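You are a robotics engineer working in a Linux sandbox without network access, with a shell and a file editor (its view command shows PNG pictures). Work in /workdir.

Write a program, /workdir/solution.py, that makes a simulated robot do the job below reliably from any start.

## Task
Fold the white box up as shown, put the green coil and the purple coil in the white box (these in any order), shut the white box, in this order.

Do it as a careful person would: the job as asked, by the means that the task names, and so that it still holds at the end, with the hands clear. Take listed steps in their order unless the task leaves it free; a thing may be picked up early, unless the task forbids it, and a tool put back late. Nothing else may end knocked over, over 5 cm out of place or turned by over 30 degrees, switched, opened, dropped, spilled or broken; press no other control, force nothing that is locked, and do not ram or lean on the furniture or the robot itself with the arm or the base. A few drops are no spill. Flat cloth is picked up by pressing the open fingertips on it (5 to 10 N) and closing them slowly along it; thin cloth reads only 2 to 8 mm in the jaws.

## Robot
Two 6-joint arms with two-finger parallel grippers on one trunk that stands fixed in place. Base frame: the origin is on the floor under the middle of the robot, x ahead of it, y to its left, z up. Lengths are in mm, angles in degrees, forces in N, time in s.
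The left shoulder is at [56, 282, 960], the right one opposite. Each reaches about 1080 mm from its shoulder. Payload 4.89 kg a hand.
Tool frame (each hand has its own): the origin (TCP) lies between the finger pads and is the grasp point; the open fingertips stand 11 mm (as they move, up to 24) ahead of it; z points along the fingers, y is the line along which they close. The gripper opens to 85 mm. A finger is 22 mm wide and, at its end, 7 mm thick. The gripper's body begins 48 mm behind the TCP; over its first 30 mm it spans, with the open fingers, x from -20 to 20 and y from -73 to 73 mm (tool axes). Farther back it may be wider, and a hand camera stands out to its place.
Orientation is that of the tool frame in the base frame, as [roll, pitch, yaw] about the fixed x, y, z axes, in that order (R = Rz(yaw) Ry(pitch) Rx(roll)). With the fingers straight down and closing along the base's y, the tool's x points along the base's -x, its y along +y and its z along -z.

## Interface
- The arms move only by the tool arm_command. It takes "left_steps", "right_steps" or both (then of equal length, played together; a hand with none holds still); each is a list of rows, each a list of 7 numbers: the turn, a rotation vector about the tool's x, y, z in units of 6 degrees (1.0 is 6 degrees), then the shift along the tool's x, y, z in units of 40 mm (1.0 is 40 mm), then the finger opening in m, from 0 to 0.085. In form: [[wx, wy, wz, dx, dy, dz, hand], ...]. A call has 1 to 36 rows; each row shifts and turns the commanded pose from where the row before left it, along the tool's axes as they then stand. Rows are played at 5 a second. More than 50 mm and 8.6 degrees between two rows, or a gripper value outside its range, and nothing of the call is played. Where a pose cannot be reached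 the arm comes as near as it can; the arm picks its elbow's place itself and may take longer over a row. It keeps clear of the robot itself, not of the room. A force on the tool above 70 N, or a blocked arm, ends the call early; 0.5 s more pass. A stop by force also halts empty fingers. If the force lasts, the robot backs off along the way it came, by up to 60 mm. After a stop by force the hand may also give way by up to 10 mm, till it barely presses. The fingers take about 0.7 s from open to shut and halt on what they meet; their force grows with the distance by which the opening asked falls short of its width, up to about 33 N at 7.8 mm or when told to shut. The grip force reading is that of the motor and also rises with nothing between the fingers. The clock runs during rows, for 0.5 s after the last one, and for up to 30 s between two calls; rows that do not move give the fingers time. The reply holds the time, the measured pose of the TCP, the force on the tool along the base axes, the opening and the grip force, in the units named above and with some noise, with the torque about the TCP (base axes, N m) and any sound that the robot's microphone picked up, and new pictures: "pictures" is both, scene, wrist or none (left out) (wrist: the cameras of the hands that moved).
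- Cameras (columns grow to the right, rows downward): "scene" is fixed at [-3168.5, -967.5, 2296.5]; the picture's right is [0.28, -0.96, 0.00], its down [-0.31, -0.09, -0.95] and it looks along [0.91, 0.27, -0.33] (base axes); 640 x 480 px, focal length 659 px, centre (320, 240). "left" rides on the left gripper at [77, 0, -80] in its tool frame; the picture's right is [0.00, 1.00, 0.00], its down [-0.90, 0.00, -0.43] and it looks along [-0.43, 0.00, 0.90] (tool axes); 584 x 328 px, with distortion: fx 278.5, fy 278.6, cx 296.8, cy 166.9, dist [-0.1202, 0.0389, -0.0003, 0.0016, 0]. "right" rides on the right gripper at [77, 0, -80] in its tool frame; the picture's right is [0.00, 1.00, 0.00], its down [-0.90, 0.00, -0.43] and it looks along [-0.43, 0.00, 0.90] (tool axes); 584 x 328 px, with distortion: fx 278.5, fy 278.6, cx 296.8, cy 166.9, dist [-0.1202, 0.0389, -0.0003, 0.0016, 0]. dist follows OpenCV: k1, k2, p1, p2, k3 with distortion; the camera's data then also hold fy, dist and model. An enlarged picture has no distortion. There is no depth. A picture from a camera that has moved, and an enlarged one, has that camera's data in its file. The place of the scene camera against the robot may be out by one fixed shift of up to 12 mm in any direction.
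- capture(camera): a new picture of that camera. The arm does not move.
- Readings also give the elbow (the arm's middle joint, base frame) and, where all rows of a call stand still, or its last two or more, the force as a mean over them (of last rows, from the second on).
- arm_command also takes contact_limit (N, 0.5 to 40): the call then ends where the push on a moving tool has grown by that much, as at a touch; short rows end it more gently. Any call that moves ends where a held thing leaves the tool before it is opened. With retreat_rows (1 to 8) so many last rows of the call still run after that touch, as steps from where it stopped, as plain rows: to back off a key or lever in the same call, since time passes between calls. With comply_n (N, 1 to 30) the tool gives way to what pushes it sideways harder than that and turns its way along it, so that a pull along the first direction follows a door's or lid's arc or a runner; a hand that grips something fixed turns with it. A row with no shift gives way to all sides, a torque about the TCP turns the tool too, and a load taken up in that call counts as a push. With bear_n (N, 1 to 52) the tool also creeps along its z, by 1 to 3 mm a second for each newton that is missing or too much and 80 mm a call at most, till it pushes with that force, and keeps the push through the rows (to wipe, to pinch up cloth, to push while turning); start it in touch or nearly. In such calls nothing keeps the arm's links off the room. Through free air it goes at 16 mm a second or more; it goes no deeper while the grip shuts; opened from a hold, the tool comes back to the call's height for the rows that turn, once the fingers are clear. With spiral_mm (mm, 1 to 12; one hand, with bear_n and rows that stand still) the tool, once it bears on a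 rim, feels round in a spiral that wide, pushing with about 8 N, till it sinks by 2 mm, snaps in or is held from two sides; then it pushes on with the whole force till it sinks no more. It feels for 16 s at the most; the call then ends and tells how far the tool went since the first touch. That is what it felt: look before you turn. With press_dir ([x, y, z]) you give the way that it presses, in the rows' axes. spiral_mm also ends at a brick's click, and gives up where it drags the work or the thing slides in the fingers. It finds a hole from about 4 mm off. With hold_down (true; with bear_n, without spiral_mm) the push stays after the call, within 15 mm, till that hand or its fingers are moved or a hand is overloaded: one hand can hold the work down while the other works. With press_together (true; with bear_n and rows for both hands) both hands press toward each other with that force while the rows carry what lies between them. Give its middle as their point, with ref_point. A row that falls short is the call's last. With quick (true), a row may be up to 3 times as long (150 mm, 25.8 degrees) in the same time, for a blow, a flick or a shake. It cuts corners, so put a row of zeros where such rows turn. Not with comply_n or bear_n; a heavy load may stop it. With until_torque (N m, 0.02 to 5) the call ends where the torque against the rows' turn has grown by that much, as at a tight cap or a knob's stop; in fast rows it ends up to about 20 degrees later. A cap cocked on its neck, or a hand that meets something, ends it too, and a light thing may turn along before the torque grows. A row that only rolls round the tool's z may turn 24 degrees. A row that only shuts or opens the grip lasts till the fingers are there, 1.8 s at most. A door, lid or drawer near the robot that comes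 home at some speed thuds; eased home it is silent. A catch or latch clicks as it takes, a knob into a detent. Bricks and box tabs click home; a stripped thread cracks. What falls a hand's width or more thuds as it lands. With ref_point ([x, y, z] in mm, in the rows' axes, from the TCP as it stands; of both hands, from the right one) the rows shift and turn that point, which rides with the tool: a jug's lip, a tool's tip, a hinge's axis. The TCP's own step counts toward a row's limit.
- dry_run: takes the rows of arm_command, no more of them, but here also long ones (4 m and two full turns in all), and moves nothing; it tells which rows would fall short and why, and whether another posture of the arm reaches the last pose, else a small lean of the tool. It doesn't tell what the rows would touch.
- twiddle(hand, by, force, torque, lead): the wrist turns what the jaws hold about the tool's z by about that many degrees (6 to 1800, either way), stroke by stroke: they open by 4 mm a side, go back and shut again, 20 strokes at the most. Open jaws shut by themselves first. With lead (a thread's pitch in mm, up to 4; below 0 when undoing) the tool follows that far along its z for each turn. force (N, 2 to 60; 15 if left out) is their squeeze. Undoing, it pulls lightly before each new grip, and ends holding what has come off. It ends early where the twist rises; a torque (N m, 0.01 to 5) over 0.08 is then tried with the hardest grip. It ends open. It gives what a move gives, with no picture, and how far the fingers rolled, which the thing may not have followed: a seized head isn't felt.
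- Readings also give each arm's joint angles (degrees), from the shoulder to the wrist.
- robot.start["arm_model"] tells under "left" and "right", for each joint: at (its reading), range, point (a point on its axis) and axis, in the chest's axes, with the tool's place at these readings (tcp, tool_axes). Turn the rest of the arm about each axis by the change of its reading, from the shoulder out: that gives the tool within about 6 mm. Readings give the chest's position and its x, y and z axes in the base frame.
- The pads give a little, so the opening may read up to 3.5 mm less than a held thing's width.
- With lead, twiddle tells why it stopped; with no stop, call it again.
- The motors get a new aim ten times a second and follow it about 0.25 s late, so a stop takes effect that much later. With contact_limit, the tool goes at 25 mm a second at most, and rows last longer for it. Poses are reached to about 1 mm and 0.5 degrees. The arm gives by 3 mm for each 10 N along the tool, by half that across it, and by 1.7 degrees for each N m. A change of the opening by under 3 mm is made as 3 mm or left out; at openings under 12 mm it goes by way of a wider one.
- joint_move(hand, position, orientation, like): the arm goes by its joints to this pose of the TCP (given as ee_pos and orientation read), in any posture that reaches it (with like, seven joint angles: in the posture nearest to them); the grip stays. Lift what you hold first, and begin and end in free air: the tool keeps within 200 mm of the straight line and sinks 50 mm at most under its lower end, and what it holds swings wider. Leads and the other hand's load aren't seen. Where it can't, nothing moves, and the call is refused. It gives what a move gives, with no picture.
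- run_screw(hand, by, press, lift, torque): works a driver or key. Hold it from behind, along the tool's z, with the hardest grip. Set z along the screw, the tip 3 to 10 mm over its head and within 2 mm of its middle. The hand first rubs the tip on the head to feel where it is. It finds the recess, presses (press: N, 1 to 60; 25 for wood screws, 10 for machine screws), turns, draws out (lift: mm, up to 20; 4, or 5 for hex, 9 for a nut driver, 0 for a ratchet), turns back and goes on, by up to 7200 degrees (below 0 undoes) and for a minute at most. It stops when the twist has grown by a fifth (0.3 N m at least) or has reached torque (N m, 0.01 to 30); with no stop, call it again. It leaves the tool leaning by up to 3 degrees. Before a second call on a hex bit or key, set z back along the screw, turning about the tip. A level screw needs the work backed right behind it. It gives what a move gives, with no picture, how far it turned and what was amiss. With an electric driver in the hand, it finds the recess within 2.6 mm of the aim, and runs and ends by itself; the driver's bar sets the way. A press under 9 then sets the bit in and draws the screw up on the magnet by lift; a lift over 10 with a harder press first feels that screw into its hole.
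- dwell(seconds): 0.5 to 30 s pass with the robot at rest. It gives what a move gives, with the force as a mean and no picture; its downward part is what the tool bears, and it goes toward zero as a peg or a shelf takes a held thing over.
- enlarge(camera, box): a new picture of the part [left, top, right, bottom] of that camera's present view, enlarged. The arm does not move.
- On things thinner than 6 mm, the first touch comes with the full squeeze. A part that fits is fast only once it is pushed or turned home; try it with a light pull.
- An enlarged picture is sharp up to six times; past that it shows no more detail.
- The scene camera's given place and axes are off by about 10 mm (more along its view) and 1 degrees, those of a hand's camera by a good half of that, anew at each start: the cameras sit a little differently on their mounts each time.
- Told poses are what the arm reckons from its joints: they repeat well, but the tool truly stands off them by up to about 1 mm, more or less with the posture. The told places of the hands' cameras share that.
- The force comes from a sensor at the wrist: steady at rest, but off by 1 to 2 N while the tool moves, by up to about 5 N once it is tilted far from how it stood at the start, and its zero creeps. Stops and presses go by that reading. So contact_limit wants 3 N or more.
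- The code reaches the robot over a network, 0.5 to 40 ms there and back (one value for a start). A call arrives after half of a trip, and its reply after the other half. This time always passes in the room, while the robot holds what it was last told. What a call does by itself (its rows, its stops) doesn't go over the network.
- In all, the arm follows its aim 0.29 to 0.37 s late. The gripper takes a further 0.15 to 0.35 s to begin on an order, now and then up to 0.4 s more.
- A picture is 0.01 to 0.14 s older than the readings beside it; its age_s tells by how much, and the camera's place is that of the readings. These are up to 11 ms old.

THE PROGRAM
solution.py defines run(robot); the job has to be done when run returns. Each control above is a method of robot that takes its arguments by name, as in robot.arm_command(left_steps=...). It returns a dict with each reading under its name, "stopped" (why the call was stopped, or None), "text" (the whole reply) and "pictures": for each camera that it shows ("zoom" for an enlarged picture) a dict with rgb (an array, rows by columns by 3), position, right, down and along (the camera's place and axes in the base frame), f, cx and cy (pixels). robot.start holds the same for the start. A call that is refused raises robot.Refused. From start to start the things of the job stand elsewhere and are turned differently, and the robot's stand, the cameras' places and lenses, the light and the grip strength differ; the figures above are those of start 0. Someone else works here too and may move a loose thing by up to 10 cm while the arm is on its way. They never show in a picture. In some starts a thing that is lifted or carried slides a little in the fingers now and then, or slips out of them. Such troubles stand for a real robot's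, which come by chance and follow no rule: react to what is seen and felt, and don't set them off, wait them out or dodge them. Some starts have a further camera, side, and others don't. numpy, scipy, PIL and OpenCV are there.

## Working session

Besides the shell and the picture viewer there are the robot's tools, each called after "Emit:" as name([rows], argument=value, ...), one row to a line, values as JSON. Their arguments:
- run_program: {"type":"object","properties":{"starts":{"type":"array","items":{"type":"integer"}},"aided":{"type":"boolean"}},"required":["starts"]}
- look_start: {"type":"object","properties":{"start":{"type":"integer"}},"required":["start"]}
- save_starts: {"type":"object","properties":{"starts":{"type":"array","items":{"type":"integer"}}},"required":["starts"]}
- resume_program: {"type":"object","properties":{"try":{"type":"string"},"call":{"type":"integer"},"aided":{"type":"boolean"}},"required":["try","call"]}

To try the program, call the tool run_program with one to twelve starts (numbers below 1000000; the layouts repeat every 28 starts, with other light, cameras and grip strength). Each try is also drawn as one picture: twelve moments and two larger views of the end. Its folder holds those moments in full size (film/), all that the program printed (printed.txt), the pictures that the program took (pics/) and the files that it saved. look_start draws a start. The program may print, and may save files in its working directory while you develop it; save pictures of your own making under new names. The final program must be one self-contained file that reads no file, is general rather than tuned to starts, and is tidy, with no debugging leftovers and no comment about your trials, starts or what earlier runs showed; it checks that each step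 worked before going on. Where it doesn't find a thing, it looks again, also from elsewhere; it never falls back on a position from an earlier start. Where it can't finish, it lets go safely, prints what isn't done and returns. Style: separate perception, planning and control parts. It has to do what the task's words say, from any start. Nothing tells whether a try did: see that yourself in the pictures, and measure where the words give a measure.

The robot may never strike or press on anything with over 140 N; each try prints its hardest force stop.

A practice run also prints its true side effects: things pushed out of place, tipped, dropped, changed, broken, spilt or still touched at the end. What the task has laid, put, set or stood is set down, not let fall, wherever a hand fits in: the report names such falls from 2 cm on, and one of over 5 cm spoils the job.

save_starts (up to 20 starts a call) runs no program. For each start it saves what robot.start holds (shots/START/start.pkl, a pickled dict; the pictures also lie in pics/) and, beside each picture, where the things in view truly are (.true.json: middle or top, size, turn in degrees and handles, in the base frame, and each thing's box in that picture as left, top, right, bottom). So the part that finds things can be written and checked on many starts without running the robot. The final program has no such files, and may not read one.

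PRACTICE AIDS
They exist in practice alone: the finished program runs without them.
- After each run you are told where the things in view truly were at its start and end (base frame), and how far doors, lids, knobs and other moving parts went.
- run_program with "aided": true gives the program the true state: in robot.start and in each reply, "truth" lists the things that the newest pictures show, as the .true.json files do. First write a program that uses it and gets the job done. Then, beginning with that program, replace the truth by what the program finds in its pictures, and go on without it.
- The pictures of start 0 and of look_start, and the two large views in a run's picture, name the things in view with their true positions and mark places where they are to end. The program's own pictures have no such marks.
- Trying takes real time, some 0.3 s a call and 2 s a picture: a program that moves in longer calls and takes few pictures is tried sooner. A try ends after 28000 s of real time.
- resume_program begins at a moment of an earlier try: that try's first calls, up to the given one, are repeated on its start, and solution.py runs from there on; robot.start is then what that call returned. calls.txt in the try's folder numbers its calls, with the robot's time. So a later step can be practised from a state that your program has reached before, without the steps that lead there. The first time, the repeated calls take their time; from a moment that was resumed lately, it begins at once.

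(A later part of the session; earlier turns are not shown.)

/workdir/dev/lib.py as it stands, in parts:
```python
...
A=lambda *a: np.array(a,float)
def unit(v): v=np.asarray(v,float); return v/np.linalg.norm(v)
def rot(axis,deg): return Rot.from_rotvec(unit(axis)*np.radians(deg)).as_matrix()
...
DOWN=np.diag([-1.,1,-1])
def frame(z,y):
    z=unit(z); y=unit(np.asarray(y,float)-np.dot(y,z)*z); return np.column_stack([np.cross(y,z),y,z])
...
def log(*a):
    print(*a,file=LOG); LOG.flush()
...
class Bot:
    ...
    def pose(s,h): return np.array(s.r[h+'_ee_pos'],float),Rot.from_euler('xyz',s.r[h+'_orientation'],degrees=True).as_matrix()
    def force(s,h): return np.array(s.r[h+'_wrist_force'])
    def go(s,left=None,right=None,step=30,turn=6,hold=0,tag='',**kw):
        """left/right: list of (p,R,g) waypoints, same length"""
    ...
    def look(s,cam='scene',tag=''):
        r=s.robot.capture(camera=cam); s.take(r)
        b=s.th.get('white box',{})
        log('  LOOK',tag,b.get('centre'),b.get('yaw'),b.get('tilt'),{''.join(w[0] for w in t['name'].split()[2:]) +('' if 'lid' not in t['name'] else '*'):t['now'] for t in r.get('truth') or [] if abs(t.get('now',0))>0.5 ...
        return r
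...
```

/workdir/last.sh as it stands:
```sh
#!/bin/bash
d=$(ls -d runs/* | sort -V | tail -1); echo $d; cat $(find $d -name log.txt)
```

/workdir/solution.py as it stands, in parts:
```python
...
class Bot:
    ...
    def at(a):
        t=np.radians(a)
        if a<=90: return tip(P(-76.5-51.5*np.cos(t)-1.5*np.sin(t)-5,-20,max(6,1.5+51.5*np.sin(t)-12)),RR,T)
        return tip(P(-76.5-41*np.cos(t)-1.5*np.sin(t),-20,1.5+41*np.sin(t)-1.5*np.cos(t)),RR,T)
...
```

Emit:
resume_program(try="010_start2", call=47, aided=true)

```text
start 2: the program ran to its end; ended at 172 s after 34 calls; force stops 0; side effects: strap box is still touched; picture: runs/012_start2/film.png
truly, at the start (base frame, mm): white box middle [804.0, 107.0, 741.0], turned -2.0 degrees; coil middle [717.0, -217.0, 752.0], turned 16.0 degrees; white box inside top [804.0, 109.0, 743.0], turned -2.0 degrees; coil middle [910.0, -164.0, 752.0], turned 82.0 degrees; white box left lid wing middle [720.0, 312.0, 741.0], turned to 0.0 degrees (shut 90.0, open 0.0); white box left back ear middle [706.0, 212.0, 741.0], turned to 0.0 degrees (shut 90.0, open 0.0); white box left side middle [702.0, 111.0, 741.0], turned to -0.0 degrees (shut 90.0, open 0.0); white box lid middle [812.0, 306.0, 741.0], turned to 0.0 degrees (shut 90.0, open 0.0); white box back wall middle [808.0, 209.0, 741.0], turned to -0.0 degrees (shut 90.0, open 0.0); white box lid flap middle [815.0, 398.0, 741.0], turned to 0.0 degrees (shut 90.0, open 0.0); white box left front ear middle [699.0, 8.0, 741.0], turned to -0.0 degrees (shut 90.0, open 0.0); white box right lid wing middle [903.0, 306.0, 741.0], turned to 0.0 degrees (shut 90.0, open 0.0); white box right back ear middle [910.0, 205.0, 741.0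], turned to 0.0 degrees (shut 90.0, open 0.0); white box inner wall middle [798.0, -53.0, 741.0], turned to 0.0 degrees (shut 90.0, open 0.0); white box wall top middle [799.0, -24.0, 741.0], turned to -0.0 degrees (shut 90.0, open 0.0)
truly, at the end (base frame, mm): white box middle [737.0, 83.0, 741.0], turned -4.0 degrees; coil middle [717.0, -217.0, 752.0], turned 16.0 degrees; white box inside top [737.0, 84.0, 743.0], turned -4.0 degrees; coil middle [910.0, -164.0, 752.0], turned 82.0 degrees; white box left side middle [656.0, 89.0, 767.0], turned to 78.8 degrees (shut 90.0, open 0.0); white box back wall middle [744.0, 185.0, 741.0], turned to 0.0 degrees (shut 90.0, open 0.0); white box right side middle [839.0, 75.0, 742.0], turned to 0.0 degrees (shut 90.0, open 0.0); white box right back ear middle [846.0, 176.0, 742.0], turned to 0.0 degrees (shut 90.0, open 0.0); white box left front ear middle [647.0, -14.0, 766.0], turned to -1.2 degrees (shut 90.0, open 0.0); white box left back ear middle [663.0, 190.0, 766.0], turned to -1.2 degrees (shut 90.0, open 0.0); white box front wall middle [729.0, -19.0, 742.0], turned to -0.0 degrees (shut 90.0, open 0.0); white box right front ear middle [831.0, -27.0, 742.0], turned to -0.0 degrees (shut 90.0, open 0.0); white box lid middle [752.0, 281.0, 742.0], turned to -0.0 degrees (shut 90.0, open 0.0); white box right lid wing middle [843.0, 278.0, 742.0], turned to 0.0 degrees (shut 90.0, open 0.0); white box wall top middle [727.0, -48.0, 742.0], turned to -0.0 degrees (shut 90.0, open 0.0); white box inner wall middle [725.0, -77.0, 742.0], turned to -0.0 degrees (shut 90.0, open 0.0)
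truly, parts that move: white box left lid wing turns from 90 (shut) to 0 (open) degrees: 0 at the start, 0 to 0 on the way, 0 at the end; white box left back ear turns from 90 (shut) to 0 (open) degrees: 0 at the start, -9.5 to 0 on the way, -1.2 at the end; white box left side turns from 90 (shut) to 0 (open) degrees: -0 at the start, -0 to 139.3 on the way, 78.8 at the end; white box lid turns from 90 (shut) to 0 (open) degrees: 0 at the start, 0 to 0 on the way, -0 at the end; white box back wall turns from 90 (shut) to 0 (open) degrees: -0 at the start, -0 to -0 on the way, 0 at the end; white box lid flap turns from 90 (shut) to 0 (open) degrees: 0 at the start, 0 to 0 on the way, -0 at the end; white box left front ear turns from 90 (shut) to 0 (open) degrees: -0 at the start, -9.5 to -0 on the way, -1.2 at the end; white box right lid wing turns from 90 (shut) to 0 (open) degrees: 0 at the start, 0 to 0 on the way, 0 at the end
```

```bash
cd /workdir; ./last.sh | grep -v ^back | cut -c1-100
```

```text
runs/012_start2
  LOOK  [737.0, 83.0, 741.0] -4.0 0 {'ls': 25.5}
over t=62 R p[578.6, 67.7, 863.7] e[0.1, -0.1, -0.4] F[0.0, -0.9, -0.9] o85.1 | oF[3.2, 0.1, 44.2] 
over t=65 R p[577.9, 67.8, 864.0] e[-0.6, -0.0, -0.1] F[-0.1, -0.6, -0.7] o0.0 | oF[3.1, -0.7, 44.5]
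down t=66 R p[578.0, 67.3, 772.6] e[-0.5, -0.5, 0.5] F[-0.2, -0.5, -0.3] o0.0 | oF[2.7, -0.7, 44.9] 
to70 t=70 R p[626.6, 63.8, 803.5] e[-1.3, -0.5, 1.5] F[-5.8, -2.5, 2.4] o0.0 | oF[3.6, -0.4, 44.3] 
  LOOK  [737.0, 83.0, 741.0] -4.0 0 {'ls': 68.0}
  LOOK  [737.0, 83.0, 741.0] -4.0 0 {'ls': 30.0}
to90 t=78 R p[644.3, 62.9, 805.8] e[-1.0, -0.1, 0.7] F[-3.7, 0.3, 0.7] o0.0 | oF[3.1, -0.4, 44.5] 
  LOOK  [737.0, 83.0, 741.0] -4.0 0 {'ls': 89.4}
  LOOK  [737.0, 83.0, 741.0] -4.0 0 {'ls': 44.8}
to110 t=87 R p[663.9, 60.7, 804.2] e[-0.5, -1.0, -0.5] F[-3.6, -1.6, -0.3] o0.0 | oF[3.0, -0.3, 44.7
  LOOK  [737.0, 83.0, 741.0] -4.0 0 {'ls': 111.6}
  LOOK  [737.0, 83.0, 741.0] -4.0 0 {'ls': 57.5}
to125 t=98 R p[673.3, 60.5, 800.2] e[-0.8, -0.5, 0.1] F[-3.0, 0.2, 1.2] o0.0 | oF[2.8, -0.6, 44.6] 
  LOOK  [737.0, 83.0, 741.0] -4.0 0 {'ls': 124.2}
  LOOK  [737.0, 83.0, 741.0] -4.0 0 {'ls': 65.8}
to135 t=110 R p[678.7, 60.0, 796.3] e[-1.0, -0.6, 0.6] F[-3.3, -0.4, 0.8] o0.0 | oF[3.0, -0.6, 44.7]
  LOOK  [737.0, 83.0, 741.0] -4.0 0 {'ls': 132.6}
  LOOK  [737.0, 83.0, 741.0] -4.0 0 {'ls': 72.2}
to135 t=122 R p[678.8, 60.1, 796.1] e[-0.9, -0.5, 0.4] F[-3.1, -0.4, 1.1] o0.0 | oF[2.6, -0.4, 44.7]
  LOOK  [737.0, 83.0, 741.0] -4.0 0 {'ls': 132.6}
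  LOOK  [737.0, 83.0, 741.0] -4.0 0 {'ls': 74.9}
to145 t=135 R p[682.9, 59.7, 792.4] e[-1.6, -0.5, 2.0] F[-6.1, -0.6, 4.9] o0.0 | oF[2.8, -0.4, 44.5]
  LOOK  [737.0, 83.0, 741.0] -4.0 0 {'ls': 139.3, 'lfe': -9.5, 'lbe': -9.5}
  LOOK  [737.0, 83.0, 741.0] -4.0 0 {'ls': 78.8, 'lfe': -1.2, 'lbe': -1.2}
  LOOK  [737.0, 83.0, 741.0] -4.0 0 {'ls': 78.8, 'lfe': -1.2, 'lbe': -1.2}
```

```bash
cd /workdir
cat > dev/sk.py <<'E'
def tiplen(g): return 11+57.15*(np.sqrt(1-(g/114.3-0.0924)**2)-0.759)
class Job:
    def __init__(s,robot):
        s.b=Bot(robot); s.robot=robot
    def locate(s,tag=''):
        b=s.b; b.look(tag=tag); t=b.th['white box']
        s.c=A(t['centre'][0],t['centre'][1],740); s.B=rot(Z,t['yaw']); s.U,s.V=s.B[:,0],s.B[:,1]
    def P(s,u,v,w=0): return s.c+s.B@A(u,v,w)
    def D(s,u,v,w=0): return s.B@A(u,v,w)
    def mv(s,h,w,**k): return s.b.go(**{h:w},**k)
    def sync(s,h): s.b.cmd[h]=s.b.pose(h)
    def up(s,h,w=110):
        s.sync(h); p,R=s.b.cmd[h]; s.mv(h,(A(p[0],p[1],max(p[2],740+w)),R,None),tag='up'); s.sync(h)
    def park(s,h):
        s.up(h); sg=1 if h=='left' else -1
        s.mv(h,(A(s.c[0]-40,s.c[1]+sg*330,940),DOWN,None),tag='park')
    def hold(s,h,at,lean,deg,n=35,g=0):
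        lean=unit(lean); z=-Z*np.cos(np.radians(deg))-lean*np.sin(np.radians(deg))
        y=np.cross(Z,lean); R=frame(z,y)
        if (R[:,0]@lean)<0: R=frame(z,-y)
        if abs(lean[0])<0.5: R=frame(z,lean); R=R if R[0,0]<0 else frame(z,-lean)
        s.up(h)
        T=A(0,0,tiplen(g))
        s.mv(h,[(at+90*Z-R@T,R,g),(at+16*Z-R@T,R,g)],tag='hover')
        s.mv(h,s.b.cmd[h]+(g,),tag='bear',bear_n=n,hold=8,hold_down=True,press_dir=[float(x) for x in R.T@-Z])
    def toolfor(s,h,e,tilt):
        away=A(-1,0.9 if h=='left' else -0.9,0)
        z=-Z*np.cos(np.radians(tilt))-e*np.sin(np.radians(tilt))
        R=frame(z,e); sg=1
        if R[:,0]@away<0: R=frame(z,-e); sg=-1
        return R,sg
    def lift(s,h,H,e,L,table=True,N=15,top=52,g=34):
        b=s.b; R,sg=s.toolfor(h,e,5); T=A(0,sg*g/2,tiplen(g)); at=lambda p:(p-R@T,R,g)
        s.up(h)
        s.mv(h,[at(H+e*(L+8)+Z*90),at(H+e*(L+8)+Z*6)],tag='over')
        if table: s.mv(h,at(H+e*(L+8)-Z*6),tag='touch',contact_limit=4,step=1.5)
        else: s.mv(h,at(H+e*(L+8)-Z*4),tag='low')
        f0=b.force(h)@e
        d=10
        for i in range(8):
            s.mv(h,(b.cmd[h][0]-e*d,R,g),hold=2,step=2.5,tag='in')
            f=b.force(h)@e-f0
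            if f>N-2: break
            d=(N-f)/3.0 if f>2.5 else 4
        p0=b.cmd[h][0]; squeeze=(b.pose(h)[0]-p0)@e
        Lr=L-squeeze-1
        s.mv(h,[(p0-e*(L-squeeze)+Lr*(e*np.cos(t)+Z*np.sin(t)),R,g) for t in np.radians(np.arange(4,top+1,4))],hold=2,tag='lift')
        s.mv(h,[(b.cmd[h][0]+e*14+Z*8,R,g)],tag='let go',step=4)
    def push(s,h,H,e,L,a0,a1,g=34,r=None,back=True):
        r=r or L-10
        R,sg=s.toolfor(h,e,0); T=A(0,sg*g/2,tiplen(g)); at=lambda p:(p-R@T,R,g)
        def pt(a):
            t=np.radians(a)
            if a<=90: return H+e*(L*np.cos(t)+1.5*np.sin(t))+Z*max(3,1.5+L*np.sin(t)-(L-r))
            return H+e*(r*np.cos(t)+1.5*np.sin(t))+Z*(1.5+r*np.sin(t)-1.5*np.cos(t))
        s.mv(h,[at(H+e*(L+8)+Z*60),at(H+e*(L+8)+Z*4)],tag='behind')
        s.mv(h,[at(pt(a)) for a in np.linspace(a0,a1,int((a1-a0)/7))],hold=2,tag='push')
        s.b.look(tag='max')
        s.mv(h,[at(pt(a)) for a in np.linspace(a1,min(a1-70,85),8)]+[at(pt(80)+e*12+Z*30)],tag='ease')
    def ear(s,h,su,sv,a1,side=85):
        out=s.D(su*np.cos(np.radians(side)),0,np.sin(np.radians(side)))
        H=s.P(su*76.5,sv*73.2,1.5)+out*35; H[2]=740+22
        e=s.V*sv; n=-s.U*su
        R,_=s.toolfor(h,s.V,0)
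        def pt(a):
            t=np.radians(a); d=e*np.cos(t)+n*np.sin(t); m=e*np.sin(t)-n*np.cos(t)
            reach=max(abs(m@R[:,0])*11+abs(m@R[:,1])*6.5,abs(m@R[:,0])*8+abs(m@R[:,1])*13)
            return (H+d*42+m*(1.5+reach)+Z*24.5,R,0)
        s.up(h); p=pt(-15)
        s.mv(h,[(p[0]+70*Z,R,0),p],tag='by ear')
        s.mv(h,[pt(a) for a in np.linspace(-15,a1,22)],hold=2,tag='ear')
        s.b.look(tag='max')
        s.mv(h,[pt(a) for a in np.linspace(a1,70,10)],tag='ease')
        s.up(h)
    def drag(s,h,goal,yaw=0,grip=(0,40)):
        b=s.b; g=85; R=s.B@DOWN; s.up(h)
        p=s.P(*grip,3+11)
        s.mv(h,[(p+80*Z,R,g),(p+6*Z,R,g)],tag='over')
        s.mv(h,(p+6*Z,R,g),bear_n=14,hold=4,tag='bear')
        B=rot(Z,yaw); q=A(*goal,0)+B@A(*grip,0); q[2]=b.cmd[h][0][2]
        s.mv(h,(q,B@DOWN,g),bear_n=14,step=8,turn=2,tag='drag')
        s.up(h,60)
E
cat > mk.sh <<'E'
#!/bin/bash
cat dev/lib.py dev/sk.py ${1:-dev/e.py} > solution.py; python3 -m py_compile solution.py
E
cat > dev/e.py <<'E'
def run(robot):
    j=Job(robot); j.locate()
    j.drag('left',(662,80)); j.locate()
    j.drag('left',(662,80)); j.park('left'); j.locate()
    for su in (1,-1):
        j.hold('right',j.P(-su*20,-20),-j.V,35)
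        e=j.U*su
        j.lift('left',j.P(su*76.5,0),e,51.5,table=su>0); j.locate('lifted')
        j.push('left',j.P(su*76.5,45),e,51.5,20,155); j.up('left'); j.locate('side')
        j.up('right')
E
./mk.sh; sed -i 's/cat \$(find \$d -name log.txt)/grep -vE "^(up|park|hover|over|behind|ease|low|by ear|let go) .*\\] $" $(find $d -name log.txt) | cut -c1-${1:-170}/' last.sh; cat last.sh
```

```text
#!/bin/bash
d=$(ls -d runs/* | sort -V | tail -1); echo $d; grep -vE "^(up|park|hover|over|behind|ease|low|by ear|let go) .*\] $" $(find $d -name log.txt) | cut -c1-${1:-170}
```

Emit:
run_program(starts=[2], aided=true)

```text
start 2: the program ran to its end; ended at 98 s after 58 calls; force stops 0; side effects: none; picture: runs/013_start2/film.png
truly, at the start (base frame, mm): white box middle [804.0, 107.0, 741.0], turned -2.0 degrees; coil middle [717.0, -217.0, 752.0], turned 16.0 degrees; white box inside top [804.0, 109.0, 743.0], turned -2.0 degrees; coil middle [910.0, -164.0, 752.0], turned 82.0 degrees; white box left lid wing middle [720.0, 312.0, 741.0], turned to 0.0 degrees (shut 90.0, open 0.0); white box left back ear middle [706.0, 212.0, 741.0], turned to 0.0 degrees (shut 90.0, open 0.0); white box left side middle [702.0, 111.0, 741.0], turned to -0.0 degrees (shut 90.0, open 0.0); white box lid middle [812.0, 306.0, 741.0], turned to 0.0 degrees (shut 90.0, open 0.0); white box back wall middle [808.0, 209.0, 741.0], turned to -0.0 degrees (shut 90.0, open 0.0); white box lid flap middle [815.0, 398.0, 741.0], turned to 0.0 degrees (shut 90.0, open 0.0); white box left front ear middle [699.0, 8.0, 741.0], turned to -0.0 degrees (shut 90.0, open 0.0); white box right lid wing middle [903.0, 306.0, 741.0], turned to 0.0 degrees (shut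 90.0, open 0.0); white box right back ear middle [910.0, 205.0, 741.0], turned to 0.0 degrees (shut 90.0, open 0.0); white box inner wall middle [798.0, -53.0, 741.0], turned to 0.0 degrees (shut 90.0, open 0.0); white box wall top middle [799.0, -24.0, 741.0], turned to -0.0 degrees (shut 90.0, open 0.0)
truly, at the end (base frame, mm): white box middle [666.0, 81.0, 742.0], turned -1.0 degrees; coil middle [717.0, -217.0, 752.0], turned 16.0 degrees; white box inside top [666.0, 82.0, 743.0], turned -1.0 degrees; coil middle [910.0, -164.0, 752.0], turned 82.0 degrees; white box right side middle [749.0, 80.0, 766.0], turned to 75.1 degrees (shut 90.0, open 0.0); white box front wall middle [665.0, -21.0, 742.0], turned to 0.0 degrees (shut 90.0, open 0.0); white box right front ear middle [752.0, -22.0, 765.0], turned to -7.0 degrees (shut 90.0, open 0.0); white box left side middle [564.0, 82.0, 741.0], turned to -1.5 degrees (shut 90.0, open 0.0); white box left back ear middle [565.0, 184.0, 741.0], turned to 0.0 degrees (shut 90.0, open 0.0); white box wall top middle [665.0, -50.0, 742.0], turned to -0.0 degrees (shut 90.0, open 0.0); white box back wall middle [667.0, 183.0, 742.0], turned to 0.0 degrees (shut 90.0, open 0.0); white box inner wall middle [665.0, -79.0, 742.0], turned to -0.0 degrees (shut 90.0, open 0.0); white box right back ear middle [754.0, 181.0, 765.0], turned to -7.0 degrees (shut 90.0, open 0.0); white box left front ear middle [563.0, -21.0, 741.0], turned to -0.0 degrees (shut 90.0, open 0.0); white box left lid wing middle [577.0, 284.0, 742.0], turned to 0.0 degrees (shut 90.0, open 0.0); white box lid middle [668.0, 280.0, 742.0], turned to -0.0 degrees (shut 90.0, open 0.0)
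truly, parts that move: white box left lid wing turns from 90 (shut) to 0 (open) degrees: 0 at the start, 0 to 0 on the way, 0 at the end; white box left back ear turns from 90 (shut) to 0 (open) degrees: 0 at the start, 0 to 0 on the way, 0 at the end; white box left side turns from 90 (shut) to 0 (open) degrees: -0 at the start, -11.7 to -0 on the way, -1.5 at the end; white box lid turns from 90 (shut) to 0 (open) degrees: 0 at the start, 0 to 0 on the way, -0 at the end; white box back wall turns from 90 (shut) to 0 (open) degrees: -0 at the start, -0 to -0 on the way, 0 at the end; white box lid flap turns from 90 (shut) to 0 (open) degrees: 0 at the start, 0 to 0 on the way, 0 at the end; white box left front ear turns from 90 (shut) to 0 (open) degrees: -0 at the start, -0 to -0 on the way, -0 at the end; white box right lid wing turns from 90 (shut) to 0 (open) degrees: 0 at the start, 0 to 0 on the way, 0 at the end
```

```bash
cd /workdir; ./last.sh
```

```text
runs/013_start2
  LOOK  [804.0, 107.0, 741.0] -2.0 0 {}
bear t=7 L p[805.8, 147.3, 754.6] e[0.0, 0.0, 0.0] F[-4.8, 1.3, 14.4] o85.6 | oF[-0.1, -0.5, -0.4] 
drag t=11 L p[664.6, 119.7, 751.3] e[0.0, 0.0, 0.0] F[4.7, 1.3, 11.3] o88.1 | oF[0.3, -0.2, -0.2] 
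up t=12 L p[662.0, 120.0, 793.9] e[0.0, 0.0, 0.0] F[0.0, 0.0, 0.1] o85.1 | oF[0.3, -0.1, -0.1] stopped in row 2 (left hand): the held thing left the tool; the comman
  LOOK  [674.0, 83.0, 742.0] -2.0 0 {}
bear t=17 L p[675.1, 122.6, 754.2] e[0.0, 0.0, 0.0] F[-3.9, 1.8, 14.8] o85.6 | oF[0.1, 0.0, -0.1] 
drag t=18 L p[664.9, 120.5, 754.3] e[0.0, 0.0, 0.0] F[4.6, 1.6, 11.1] o85.6 | oF[-0.1, -0.4, -0.2] 
  LOOK  [665.0, 81.0, 742.0] -1.0 0 {}
bear t=30 R p[644.8, 47.8, 763.8] e[0.0, 0.0, 0.0] F[-9.5, -3.3, 34.3] o0.0 | oF[0.2, -0.2, 0.0] 
touch t=38 L p[787.6, 79.4, 766.1] e[0.0, 0.0, 0.0] F[0.8, 0.6, 1.7] o34.0 | oF[-8.6, -2.8, 33.9] stopped in row 6 (left hand): the force on the tool changed by as much
in t=40 L p[777.2, 79.6, 766.1] e[-0.4, 0.0, 0.0] F[1.3, -0.4, 0.8] o34.0 | oF[-8.4, -2.8, 33.7] 
in t=41 L p[776.0, 79.7, 766.4] e[2.4, 0.1, 0.3] F[8.5, -2.0, -0.3] o35.2 | oF[-8.9, -2.5, 34.1] 
in t=43 L p[775.0, 79.9, 767.3] e[3.8, 0.2, 1.2] F[14.9, -1.1, 0.0] o36.1 | oF[-9.2, -2.8, 34.7] 
lift t=46 L p[755.0, 80.3, 806.3] e[2.8, 0.3, 3.4] F[8.4, -0.3, 5.0] o35.2 | oF[-8.6, -2.5, 34.2] 
  LOOK lifted [665.0, 81.0, 741.0] 0.0 0 {'rs': 23.5}
push t=54 L p[689.7, 126.8, 790.0] e[2.2, -0.1, 6.0] F[7.0, -0.8, 10.4] o35.2 | oF[-8.1, -0.1, 33.4] 
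  LOOK max [665.0, 81.0, 741.0] 0.0 0 {'rs': 144.0, 'rbe': -19.7, 'rfe': -19.7}
  LOOK side [665.0, 81.0, 741.0] 0.0 0 {'rs': 75.1, 'rbe': -7.0, 'rfe': -7.0}
bear t=65 R p[684.9, 46.7, 763.8] e[0.0, 0.0, 0.0] F[-9.5, -4.5, 35.2] o0.0 | oF[-0.1, 0.7, -0.1] 
in t=71 L p[553.4, 80.7, 761.6] e[-0.5, -0.3, 0.6] F[-2.0, 1.7, 3.3] o34.5 | oF[-8.4, -4.0, 34.8] 
in t=72 L p[557.0, 81.2, 761.7] e[-0.9, 0.2, 0.7] F[-2.5, 0.1, 3.9] o34.7 | oF[-8.1, -4.1, 34.7] 
in t=74 L p[561.0, 81.2, 762.2] e[-0.9, 0.2, 1.2] F[-2.6, 2.0, 3.9] o34.7 | oF[-7.5, -3.8, 34.6] 
in t=76 L p[565.3, 81.2, 762.1] e[-0.6, 0.2, 1.1] F[-3.0, 0.4, 3.9] o35.2 | oF[-7.7, -3.5, 34.4] 
in t=77 L p[569.4, 81.5, 762.6] e[-0.5, 0.5, 1.6] F[-3.5, 0.4, 4.4] o35.2 | oF[-7.3, -3.7, 34.6] 
in t=78 L p[573.6, 81.4, 762.8] e[-0.4, 0.4, 1.8] F[-3.4, 0.5, 5.8] o35.2 | oF[-7.1, -3.8, 34.4] 
in t=80 L p[577.3, 81.3, 762.5] e[-0.8, 0.3, 1.5] F[-4.8, 0.0, 6.1] o35.6 | oF[-6.4, -3.5, 34.3] 
in t=82 L p[580.4, 81.2, 762.9] e[-1.4, 0.2, 1.9] F[-5.6, -0.5, 7.2] o35.6 | oF[-6.6, -3.4, 34.1] 
lift t=85 L p[601.9, 80.9, 799.2] e[0.2, -0.1, -0.5] F[0.2, 0.8, -0.4] o33.6 | oF[-6.5, -3.6, 34.5] 
  LOOK lifted [666.0, 81.0, 741.0] -1.0 0 {'ls': -1.5, 'rs': 75.1, 'rfe': -7.0, 'rbe': -7.0}
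push t=94 L p[644.7, 127.2, 783.5] e[0.4, -0.1, -0.5] F[-0.1, 0.9, 0.3] o33.6 | oF[-6.4, -3.4, 34.2] 
  LOOK max [666.0, 81.0, 741.0] -1.0 0 {'rs': 75.1, 'rfe': -7.0, 'ls': -1.5, 'rbe': -7.0}
  LOOK side [666.0, 81.0, 741.0] -1.0 0 {'rs': 75.1, 'rfe': -7.0, 'ls': -1.5, 'rbe': -7.0}
```

```bash
cd /workdir; python3 - <<'E'
s=open('dev/sk.py').read()
s=s.replace("R,sg=s.toolfor(h,e,5); T=A(0,sg*g/2","R,sg=s.toolfor(h,e,5 if table else 20); T=A(0,sg*g/2")
s=s.replace("    def mv(s,h,w,**k): return s.b.go(**{h:w},**k)","""    def mv(s,h,w,**k):
        st=s.b.go(**{h:w},**k)
        if st and 'held thing' in st: st=s.b.go(**{h:w[-1] if isinstance(w,list) else w},**k)
        return st""")
s=s.replace("def push(s,h,H,e,L,a0,a1,g=34,r=None,back=True):","def push(s,h,H,e,L,a0,a1,g=34,r=None,again=False):")
s=s.replace("""        s.mv(h,[at(H+e*(L+8)+Z*60),at(H+e*(L+8)+Z*4)],tag='behind')""","""        if not again: s.mv(h,[at(H+e*(L+8)+Z*60),at(H+e*(L+8)+Z*4)],tag='behind')""")
s=s.replace("+[at(pt(80)+e*12+Z*30)],tag='ease')","+[at(pt(55))],tag='ease')")
open('dev/sk.py','w').write(s)
E
cat > dev/e.py <<'E'
def run(robot):
    j=Job(robot); j.locate()
    for su in (-1,):
        j.hold('right',j.P(-su*20,-20),-j.V,35)
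        e=j.U*su
        j.lift('left',j.P(su*76.5,0),e,51.5,table=su>0); j.locate('lifted')
        j.push('left',j.P(su*76.5,45),e,51.5,20,138); j.locate('side')
        for a in (138,138,138,155,170):
            j.push('left',j.P(su*76.5,45),e,51.5,55,a,again=True); j.locate('side')
        j.up('left')
        j.up('right')
    j.hold('right',j.P(0,-20),-j.V,35)
    j.ear('left',1,1,160,75); j.locate('ear')
    j.ear('left',-1,1,170,85); j.locate('ear')
    j.up('right'); j.park('right')
    j.hold('left',j.P(0,20),j.V,30)
    j.ear('right',1,-1,170,75); j.locate('ear')
    j.ear('right',-1,-1,160,85); j.locate('ear')
E
./mk.sh; tail -1 runs/013*/calls.txt
```

```text
58 98.5 s arm_command
```

Emit:
resume_program(try="013_start2", call=58, aided=true)

```text
start 2: the program ran to its end; ended at 234 s after 78 calls; force stops 0; side effects: strap box is still touched; picture: runs/014_start2/film.png
truly, at the start (base frame, mm): white box middle [804.0, 107.0, 741.0], turned -2.0 degrees; coil middle [717.0, -217.0, 752.0], turned 16.0 degrees; white box inside top [804.0, 109.0, 743.0], turned -2.0 degrees; coil middle [910.0, -164.0, 752.0], turned 82.0 degrees; white box left lid wing middle [720.0, 312.0, 741.0], turned to 0.0 degrees (shut 90.0, open 0.0); white box left back ear middle [706.0, 212.0, 741.0], turned to 0.0 degrees (shut 90.0, open 0.0); white box left side middle [702.0, 111.0, 741.0], turned to -0.0 degrees (shut 90.0, open 0.0); white box lid middle [812.0, 306.0, 741.0], turned to 0.0 degrees (shut 90.0, open 0.0); white box back wall middle [808.0, 209.0, 741.0], turned to -0.0 degrees (shut 90.0, open 0.0); white box lid flap middle [815.0, 398.0, 741.0], turned to 0.0 degrees (shut 90.0, open 0.0); white box left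 front ear middle [699.0, 8.0, 741.0], turned to -0.0 degrees (shut 90.0, open 0.0); white box right lid wing middle [903.0, 306.0, 741.0], turned to 0.0 degrees (shut 90.0, open 0.0); white box right back ear middle [910.0, 205.0, 741.0], turned to 0.0 degrees (shut 90.0, open 0.0); white box inner wall middle [798.0, -53.0, 741.0], turned to 0.0 degrees (shut 90.0, open 0.0); white box wall top middle [799.0, -24.0, 741.0], turned to -0.0 degrees (shut 90.0, open 0.0)
truly, at the end (base frame, mm): white box middle [672.0, 81.0, 741.0], turned -2.0 degrees; coil middle [717.0, -217.0, 752.0], turned 16.0 degrees; white box inside top [672.0, 82.0, 743.0], turned -2.0 degrees; coil middle [910.0, -164.0, 752.0], turned 82.0 degrees; white box back wall middle [675.0, 183.0, 741.0], turned to 0.0 degrees (shut 90.0, open 0.0); white box right back ear middle [745.0, 154.0, 779.0], turned to 85.3 degrees (shut 90.0, open 0.0); white box left side middle [587.0, 83.0, 766.0], turned to 70.5 degrees (shut 90.0, open 0.0); white box right side middle [765.0, 78.0, 761.0], turned to 50.8 degrees (shut 90.0, open 0.0); white box left front ear middle [568.0, -13.0, 760.0], turned to -36.9 degrees (shut 90.0, open 0.0); white box front wall middle [669.0, -22.0, 742.0], turned to 0.0 degrees (shut 90.0, open 0.0); white box left back ear middle [574.0, 180.0, 760.0], turned to -36.8 degrees (shut 90.0, open 0.0); white box wall top middle [668.0, -50.0, 742.0], turned to -0.0 degrees (shut 90.0, open 0.0); white box inner wall middle [668.0, -79.0, 742.0], turned to -0.0 degrees (shut 90.0, open 0.0); white box right front ear middle [764.0, -24.0, 760.0], turned to -4.3 degrees (shut 90.0, open 0.0); white box lid middle [678.0, 280.0, 741.0], turned to -0.0 degrees (shut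 90.0, open 0.0); white box left lid wing middle [587.0, 286.0, 742.0], turned to 0.0 degrees (shut 90.0, open 0.0)
truly, parts that move: white box left lid wing turns from 90 (shut) to 0 (open) degrees: 0 at the start, 0 to 0 on the way, 0 at the end; white box left back ear turns from 90 (shut) to 0 (open) degrees: 0 at the start, -75 to 0 on the way, -36.8 at the end; white box left side turns from 90 (shut) to 0 (open) degrees: -0 at the start, -11.7 to 160.1 on the way, 70.5 at the end; white box lid turns from 90 (shut) to 0 (open) degrees: 0 at the start, 0 to 0 on the way, -0 at the end; white box back wall turns from 90 (shut) to 0 (open) degrees: -0 at the start, -0 to -0 on the way, 0 at the end; white box lid flap turns from 90 (shut) to 0 (open) degrees: 0 at the start, 0 to 0 on the way, 0 at the end; white box left front ear turns from 90 (shut) to 0 (open) degrees: -0 at the start, -75 to -0 on the way, -36.9 at the end; white box right lid wing turns from 90 (shut) to 0 (open) degrees: 0 at the start, 0 to 0 on the way, 0 at the end
```

```bash
cd /workdir; ./last.sh 150
```

```text
runs/014_start2
  LOOK  [666.0, 81.0, 742.0] -1.0 0 {'rs': 75.1, 'rfe': -7.0, 'ls': -1.5, 'rbe': -7.0}
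bear t=103 R p[685.4, 46.9, 763.8] e[0.0, 0.0, 0.0] F[-10.3, -4.7, 35.7] o0.0 | oF[0.2, 0.2, 0.0] 
in t=109 L p[547.4, 83.3, 763.7] e[-0.5, 0.2, -0.3] F[0.8, 0.4, 0.2] o33.6 | oF[-9.5, -3.9, 34.9] 
in t=111 L p[549.7, 82.9, 763.5] e[-2.2, -0.1, -0.5] F[-4.0, -0.6, -0.5] o34.5 | oF[-8.8, -3.8, 35.1] 
in t=112 L p[550.7, 83.2, 763.1] e[-4.5, 0.3, -0.9] F[-9.9, 0.4, 0.3] o35.6 | oF[-7.6, -3.4, 34.5] 
in t=114 L p[551.2, 83.1, 762.7] e[-5.3, 0.2, -1.3] F[-13.0, 1.1, 0.5] o36.1 | oF[-7.0, -3.4, 34.1] 
lift t=117 L p[572.8, 82.4, 799.6] e[-2.1, -0.2, 0.0] F[-4.5, 1.2, 0.7] o34.5 | oF[-1.4, -3.5, 34.8] 
  LOOK lifted [670.0, 81.0, 741.0] -1.0 0 {'ls': 22.9, 'rs': 75.0, 'rfe': -7.0, 'rbe': -7.0}
push t=125 L p[640.4, 126.6, 795.0] e[-0.7, 0.1, 1.1] F[-2.8, 1.8, 3.3] o34.5 | oF[-0.8, -3.5, 34.7] 
  LOOK max [670.0, 81.0, 741.0] -1.0 0 {'ls': 134.7, 'lbe': -0.8, 'rs': 75.0, 'rfe': -7.0, 'lfe': -0.8, 'rbe': -7.0}
  LOOK side [670.0, 81.0, 741.0] -1.0 0 {'ls': 70.1, 'lbe': -1.0, 'rs': 75.0, 'rfe': -7.0, 'lfe': -1.0, 'rbe': -7.0}
push t=131 L p[640.6, 126.8, 795.0] e[-0.5, 0.3, 1.1] F[-2.6, 1.0, 3.2] o34.5 | oF[-0.6, -3.5, 34.9] 
  LOOK max [670.0, 81.0, 741.0] -1.0 0 {'ls': 134.8, 'lbe': -1.0, 'rs': 75.0, 'rfe': -7.0, 'lfe': -1.0, 'rbe': -7.0}
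  LOOK side [670.0, 81.0, 741.0] -1.0 0 {'ls': 74.1, 'lbe': -1.1, 'rs': 75.0, 'rfe': -7.0, 'lfe': -1.1, 'rbe': -7.0}
push t=137 L p[640.2, 126.8, 794.8] e[-0.9, 0.3, 0.9] F[-1.6, 0.6, 3.5] o34.0 | oF[-0.7, -3.0, 34.8] 
  LOOK max [670.0, 81.0, 741.0] -1.0 0 {'ls': 134.6, 'lbe': -1.1, 'rs': 75.0, 'rfe': -7.0, 'lfe': -1.1, 'rbe': -7.0}
  LOOK side [670.0, 81.0, 741.0] -1.0 0 {'ls': 76.4, 'lbe': -1.1, 'rs': 75.0, 'rfe': -7.0, 'lfe': -1.1, 'rbe': -7.0}
push t=143 L p[640.2, 126.7, 794.7] e[-0.9, 0.2, 0.8] F[-1.6, 0.8, 3.7] o34.0 | oF[-0.6, -3.5, 35.0] 
  LOOK max [670.0, 81.0, 741.0] -1.0 0 {'ls': 134.7, 'lbe': -1.1, 'rs': 75.0, 'rfe': -7.0, 'lfe': -1.1, 'rbe': -7.0}
  LOOK side [670.0, 81.0, 741.0] -1.0 0 {'ls': 77.7, 'lbe': -1.1, 'rs': 75.0, 'rfe': -7.0, 'lfe': -1.1, 'rbe': -7.0}
push t=149 L p[645.9, 126.7, 788.9] e[-2.4, 0.3, 4.9] F[-6.5, 1.1, 11.4] o35.2 | oF[-0.1, -2.6, 34.4] 
  LOOK max [671.0, 81.0, 741.0] -1.0 0 {'ls': 145.1, 'lbe': -22.7, 'rs': 75.0, 'rfe': -7.0, 'lfe': -22.8, 'rbe': -7.0}
  LOOK side [671.0, 81.0, 741.0] -1.0 0 {'ls': 81.9, 'lbe': -8.6, 'rs': 75.0, 'rfe': -7.0, 'lfe': -8.6, 'rbe': -7.0}
push t=157 L p[651.8, 126.9, 780.0] e[-1.1, 0.6, 6.3] F[-3.6, 0.1, 14.4] o34.7 | oF[0.1, -2.4, 34.1] 
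  LOOK max [671.0, 81.0, 741.0] -1.0 0 {'lbe': -75.0, 'ls': 160.1, 'rs': 75.0, 'lfe': -75.0, 'rfe': -7.0, 'rbe': -7.0}
  LOOK side [671.0, 81.0, 741.0] -1.0 0 {'ls': 89.2, 'lbe': -36.4, 'rs': 75.0, 'rfe': -7.0, 'lfe': -36.4, 'rbe': -7.0}
bear t=167 R p[670.6, 47.3, 763.6] e[0.0, 0.0, 0.0] F[-9.9, -4.3, 35.4] o0.0 | oF[0.3, 0.5, 0.0] 
ear t=178 L p[729.6, 118.9, 786.9] e[-0.0, 0.4, 0.4] F[-0.1, 0.8, 0.5] o0.0 | oF[-8.2, -3.7, 35.0] 
  LOOK max [671.0, 81.0, 741.0] -1.0 0 {'rbe': 161.8, 'rs': 67.4, 'ls': 89.2, 'rfe': -7.0, 'lfe': -36.4, 'lbe': -36.4}
  LOOK ear [671.0, 81.0, 741.0] -1.0 0 {'rbe': 85.4, 'ls': 89.2, 'rs': 67.4, 'rfe': -7.0, 'lfe': -36.4, 'lbe': -36.4}
ear t=191 L p[613.5, 116.1, 786.1] e[0.9, -0.1, -0.4] F[0.6, 0.6, 0.1] o0.0 | oF[-7.1, -3.0, 35.0] 
  LOOK max [671.0, 81.0, 741.0] -1.0 0 {'ls': 70.5, 'lbe': -36.9, 'rs': 67.4, 'rfe': -7.0, 'lfe': -36.3, 'rbe': 85.4}
  LOOK ear [671.0, 81.0, 741.0] -1.0 0 {'rs': 67.4, 'ls': 70.5, 'lbe': -36.9, 'rfe': -7.0, 'lfe': -36.3, 'rbe': 85.4}
bear t=207 L p[670.6, 113.9, 764.8] e[0.0, 0.0, 0.0] F[-7.9, 1.8, 34.5] o0.0 | oF[0.0, 0.2, 0.1] 
ear t=217 R p[733.5, 46.3, 785.4] e[-1.9, 0.6, -1.1] F[-0.7, -0.5, 0.4] o0.0 | oF[-5.9, 0.9, 33.8] 
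  LOOK max [672.0, 81.0, 741.0] -1.0 0 {'rs': 50.7, 'rfe': -4.2, 'rbe': 85.3, 'ls': 70.6, 'lbe': -36.9, 'lfe': -36.3}
  LOOK ear [672.0, 81.0, 741.0] -2.0 0 {'rbe': 85.3, 'ls': 70.6, 'rs': 50.7, 'rfe': -4.2, 'lbe': -36.9, 'lfe': -36.3}
ear t=230 R p[618.7, 44.5, 786.4] e[-0.0, 0.2, -0.1] F[0.4, -0.9, 0.1] o0.0 | oF[-5.2, 0.5, 36.1] 
  LOOK max [672.0, 81.0, 741.0] -2.0 0 {'ls': 70.5, 'lfe': -36.9, 'rbe': 85.3, 'rs': 50.8, 'lbe': -36.8, 'rfe': -4.3}
  LOOK ear [672.0, 81.0, 741.0] -2.0 0 {'rbe': 85.3, 'ls': 70.5, 'rs': 50.8, 'lfe': -36.9, 'lbe': -36.8, 'rfe': -4.3}
```

```bash
cd /workdir; python3 - <<'E'
s=open('dev/sk.py').read()
i=s.index("    def ear("); k=s.index("    def drag(")
s=s[:i]+'''    def ear(s,h,su,sv,a1,side=78):
        t=np.radians(side); ax=s.D(su*np.cos(t),0,np.sin(t)); n=s.D(-su*np.sin(t),0,np.cos(t))
        H=s.P(su*76.5,sv*73.2,1.5)+ax*15
        e=s.V*sv
        def pt(a):
            t=np.radians(a); d=e*np.cos(t)+n*np.sin(t); m=e*np.sin(t)-n*np.cos(t)
            R=frame(-(ax+0.14*m),s.V)
            hull=np.array([(sx*x,sy*y,24.5-z) for sx in(1,-1) for sy in(1,-1) for x,y,z in((11,6.5,0),(8,13,8),(8,13.5,30),(11,6.5,36))])@R.T
            return (H+d*42+m*(1.5+(-hull@m).max()+24.5*(R[:,2]@m))-R[:,2]*24.5,R,0)
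        s.up(h); p=pt(-40)
        s.mv(h,[(p[0]+70*ax,p[1],0),p],tag='by ear')
        s.mv(h,[pt(a) for a in np.linspace(-40,a1,22)],hold=2,tag='ear')
        s.b.look(tag='max')
        s.mv(h,[pt(a) for a in np.linspace(a1,60,10)],tag='ease')
        s.up(h)
    def chain(s,th,ps,r):
        d=lambda a: s.D(0,-np.cos(np.radians(a)),np.sin(np.radians(a)))
        return s.P(0,-76.5,1.5)+51.2*d(th)+6.8*d(th+ps/2)+r*d(th+ps)+1.5*d(th+ps-90), d(th+ps), d(th+ps-90)
    def raise_front(s,h):
        e=-s.V; g=34; lam=15
        R,sg=s.toolfor(h,e,lam); T=A(0,sg*g/2,tiplen(g)); at=lambda p:(p-R@T,R,g)
        def pt(th,ps):
            if th+ps<90-lam: p=s.chain(th,ps,50.4)[0]+R[:,2]*13; p[2]=max(p[2],745); return p
            return s.chain(th,ps,37.4)[0]
        s.mv(h,[at(s.P(0,-195,60)),at(s.P(0,-195,5))],tag='behind')
        for a,b_ in ((0,30),(30,60),(60,92)):
            s.mv(h,[at(pt(t,22)) for t in np.linspace(a,b_,7)],hold=2,tag='raise'); s.b.look()
        s.mv(h,[at(pt(92,p)) for p in np.linspace(22,50,5)],hold=2,tag='raise'); s.b.look()
        s.mv(h,[at(pt(t,p)) for t,p in np.linspace((92,50),(30,10),12)],tag='ease'); s.b.look()
        s.up(h,150)
    def roll(s,h):
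        e=-s.V
        K=s.P(0,-78,54.2)
        def pose(th,ps,W=None):
            beta=np.interp(ps,[20,65,85,130],[0,20,20,0]); r=np.interp(ps,[90,150],[38,34])
            R,sg=s.toolfor(h,e,-beta); inw=-sg*R[:,1]; z=R[:,2]
            p,d,n=s.chain(th,ps,r)
            v=min((inw*y-z*k for y,k in((0,0),(6.5,0),(11,4),(13,8.5))),key=lambda q:q@n)
            tip=p-v
            W=W or max((tip-K)@inw+0.5,0)
            return (tip-inw*W/2-z*tiplen(W),R,W)
        W0=pose(90,75)[2]; log('W0',W0)
        p=pose(25,10,W0)
        s.mv(h,[(p[0]+60*Z,p[1],W0),p],tag='behind')
        s.mv(h,[pose(t,p,W0) for t,p in np.linspace((25,10),(91,30),12)]+[pose(91,p,W0) for p in range(35,76,5)],hold=2,tag='roll75'); s.b.look()
        for a,b_ in ((75,100),(100,125),(125,150),(150,165),(165,176)):
            s.mv(h,[pose(90,p) for p in np.linspace(a,b_,10)],hold=2,tag='roll%d'%b_); s.b.look()
        p,R,W=pose(90,180)
        s.mv(h,(p,R,0),hold=5,tag='squeeze'); s.b.look()
        s.mv(h,(p,R,30),hold=5,tag='open'); s.b.look()
        s.up(h,150)
'''+s[k:]
s=s.replace("        s.b.look(tag='max')\n        s.mv(h,[at(pt(a)) for a in np.linspace(a1,min","        s.mv(h,[at(pt(a)) for a in np.linspace(a1,min")
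open('dev/sk.py','w').write(s)
E
cat > dev/e.py <<'E'
def run(robot):
    j=Job(robot); j.locate()
    for su in (1,-1):
        j.hold('right',j.P(-su*20,-20),-j.V,35)
        e=j.U*su
        j.lift('left',j.P(su*76.5,0),e,51.5,table=su>0); j.locate('lifted')
        j.push('left',j.P(su*76.5,45),e,51.5,20,140)
        for a in (140,140):
            j.push('left',j.P(su*76.5,45),e,51.5,55,a,again=True)
        j.up('left'); j.locate('side')
    j.hold('right',j.P(0,-20),-j.V,35,15)
    j.ear('left',1,1,162); j.locate('ear')
    j.ear('left',-1,1,162); j.locate('ear')
    j.up('right'); j.park('right')
    j.hold('left',j.P(0,20),j.V,30)
    j.ear('right',1,-1,162); j.locate('ear')
    j.ear('right',-1,-1,162); j.locate('ear')
    j.lift('right',j.P(0,-131.2),-j.V,53.8); j.locate('lifted')
    j.raise_front('right'); j.locate('raised')
    j.roll('right'); j.locate('rolled')
E
./mk.sh; sed -n 10,18p runs/013*/calls.txt; sed -i 's/(up|park/(in|touch|bear|up|park/' last.sh
```

```text
10 16.6 s arm_command
11 17.7 s arm_command
12 18.8 s arm_command
13 19.9 s arm_command
14 22.8 s arm_command
15 22.8 s capture
16 23.7 s arm_command
17 27.4 s arm_command
18 29.9 s arm_command
```

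Emit:
resume_program(try="013_start2", call=15, aided=true)

```text
start 2: the program ran to its end; ended at 246 s after 122 calls; force stops 0; side effects: strap box is still touched; picture: runs/015_start2/film.png
truly, at the start (base frame, mm): white box middle [804.0, 107.0, 741.0], turned -2.0 degrees; coil middle [717.0, -217.0, 752.0], turned 16.0 degrees; white box inside top [804.0, 109.0, 743.0], turned -2.0 degrees; coil middle [910.0, -164.0, 752.0], turned 82.0 degrees; white box left lid wing middle [720.0, 312.0, 741.0], turned to 0.0 degrees (shut 90.0, open 0.0); white box left back ear middle [706.0, 212.0, 741.0], turned to 0.0 degrees (shut 90.0, open 0.0); white box left side middle [702.0, 111.0, 741.0], turned to -0.0 degrees (shut 90.0, open 0.0); white box lid middle [812.0, 306.0, 741.0], turned to 0.0 degrees (shut 90.0, open 0.0); white box back wall middle [808.0, 209.0, 741.0], turned to -0.0 degrees (shut 90.0, open 0.0); white box lid flap middle [815.0, 398.0, 741.0], turned to 0.0 degrees (shut 90.0, open 0.0); white box left front ear middle [699.0, 8.0, 741.0], turned to -0.0 degrees (shut 90.0, open 0.0); white box right lid wing middle [903.0, 306.0, 741.0], turned to 0.0 degrees (shut 90.0, open 0.0); white box right back ear middle [910.0, 205.0, 741.0], turned to 0.0 degrees (shut 90.0, open 0.0); white box inner wall middle [798.0, -53.0, 741.0], turned to 0.0 degrees (shut 90.0, open 0.0); white box wall top middle [799.0, -24.0, 741.0], turned to -0.0 degrees (shut 90.0, open 0.0)
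truly, at the end (base frame, mm): white box middle [672.0, 81.0, 741.0], turned -2.0 degrees; coil middle [717.0, -217.0, 752.0], turned 16.0 degrees; white box inside top [672.0, 83.0, 743.0], turned -2.0 degrees; coil middle [910.0, -164.0, 752.0], turned 82.0 degrees; white box left back ear middle [617.0, 159.0, 775.0], turned to 84.3 degrees (shut 90.0, open 0.0); white box back wall middle [675.0, 183.0, 741.0], turned to 0.0 degrees (shut 90.0, open 0.0); white box right back ear middle [731.0, 155.0, 774.0], turned to 84.3 degrees (shut 90.0, open 0.0); white box left side middle [587.0, 84.0, 766.0], turned to 72.0 degrees (shut 90.0, open 0.0); white box right side middle [756.0, 79.0, 766.0], turned to 72.4 degrees (shut 90.0, open 0.0); white box left front ear middle [613.0, 7.0, 775.0], turned to 84.1 degrees (shut 90.0, open 0.0); white box front wall middle [669.0, -21.0, 742.0], turned to 0.5 degrees (shut 90.0, open 0.0); white box right front ear middle [753.0, -24.0, 766.0], turned to -1.1 degrees (shut 90.0, open 0.0); white box wall top middle [668.0, -50.0, 742.0], turned to -0.6 degrees (shut 90.0, open 0.0); white box inner wall middle [667.0, -77.0, 750.0], turned to 17.8 degrees (shut 90.0, open 0.0); white box lid middle [678.0, 280.0, 741.0], turned to -0.0 degrees (shut 90.0, open 0.0); white box left lid wing middle [586.0, 286.0, 742.0], turned to 0.0 degrees (shut 90.0, open 0.0)
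truly, parts that move: white box left lid wing turns from 90 (shut) to 0 (open) degrees: 0 at the start, 0 to 0 on the way, 0 at the end; white box left back ear turns from 90 (shut) to 0 (open) degrees: 0 at the start, -2.4 to 160.2 on the way, 84.3 at the end; white box left side turns from 90 (shut) to 0 (open) degrees: -0 at the start, -1.8 to 135.8 on the way, 72 at the end; white box lid turns from 90 (shut) to 0 (open) degrees: 0 at the start, 0 to 0 on the way, -0 at the end; white box back wall turns from 90 (shut) to 0 (open) degrees: -0 at the start, -0 to -0 on the way, 0 at the end; white box lid flap turns from 90 (shut) to 0 (open) degrees: 0 at the start, 0 to 0 on the way, 0 at the end; white box left front ear turns from 90 (shut) to 0 (open) degrees: -0 at the start, -2.4 to 159.2 on the way, 84.1 at the end; white box right lid wing turns from 90 (shut) to 0 (open) degrees: 0 at the start, 0 to 0 on the way, 0 at the end
```

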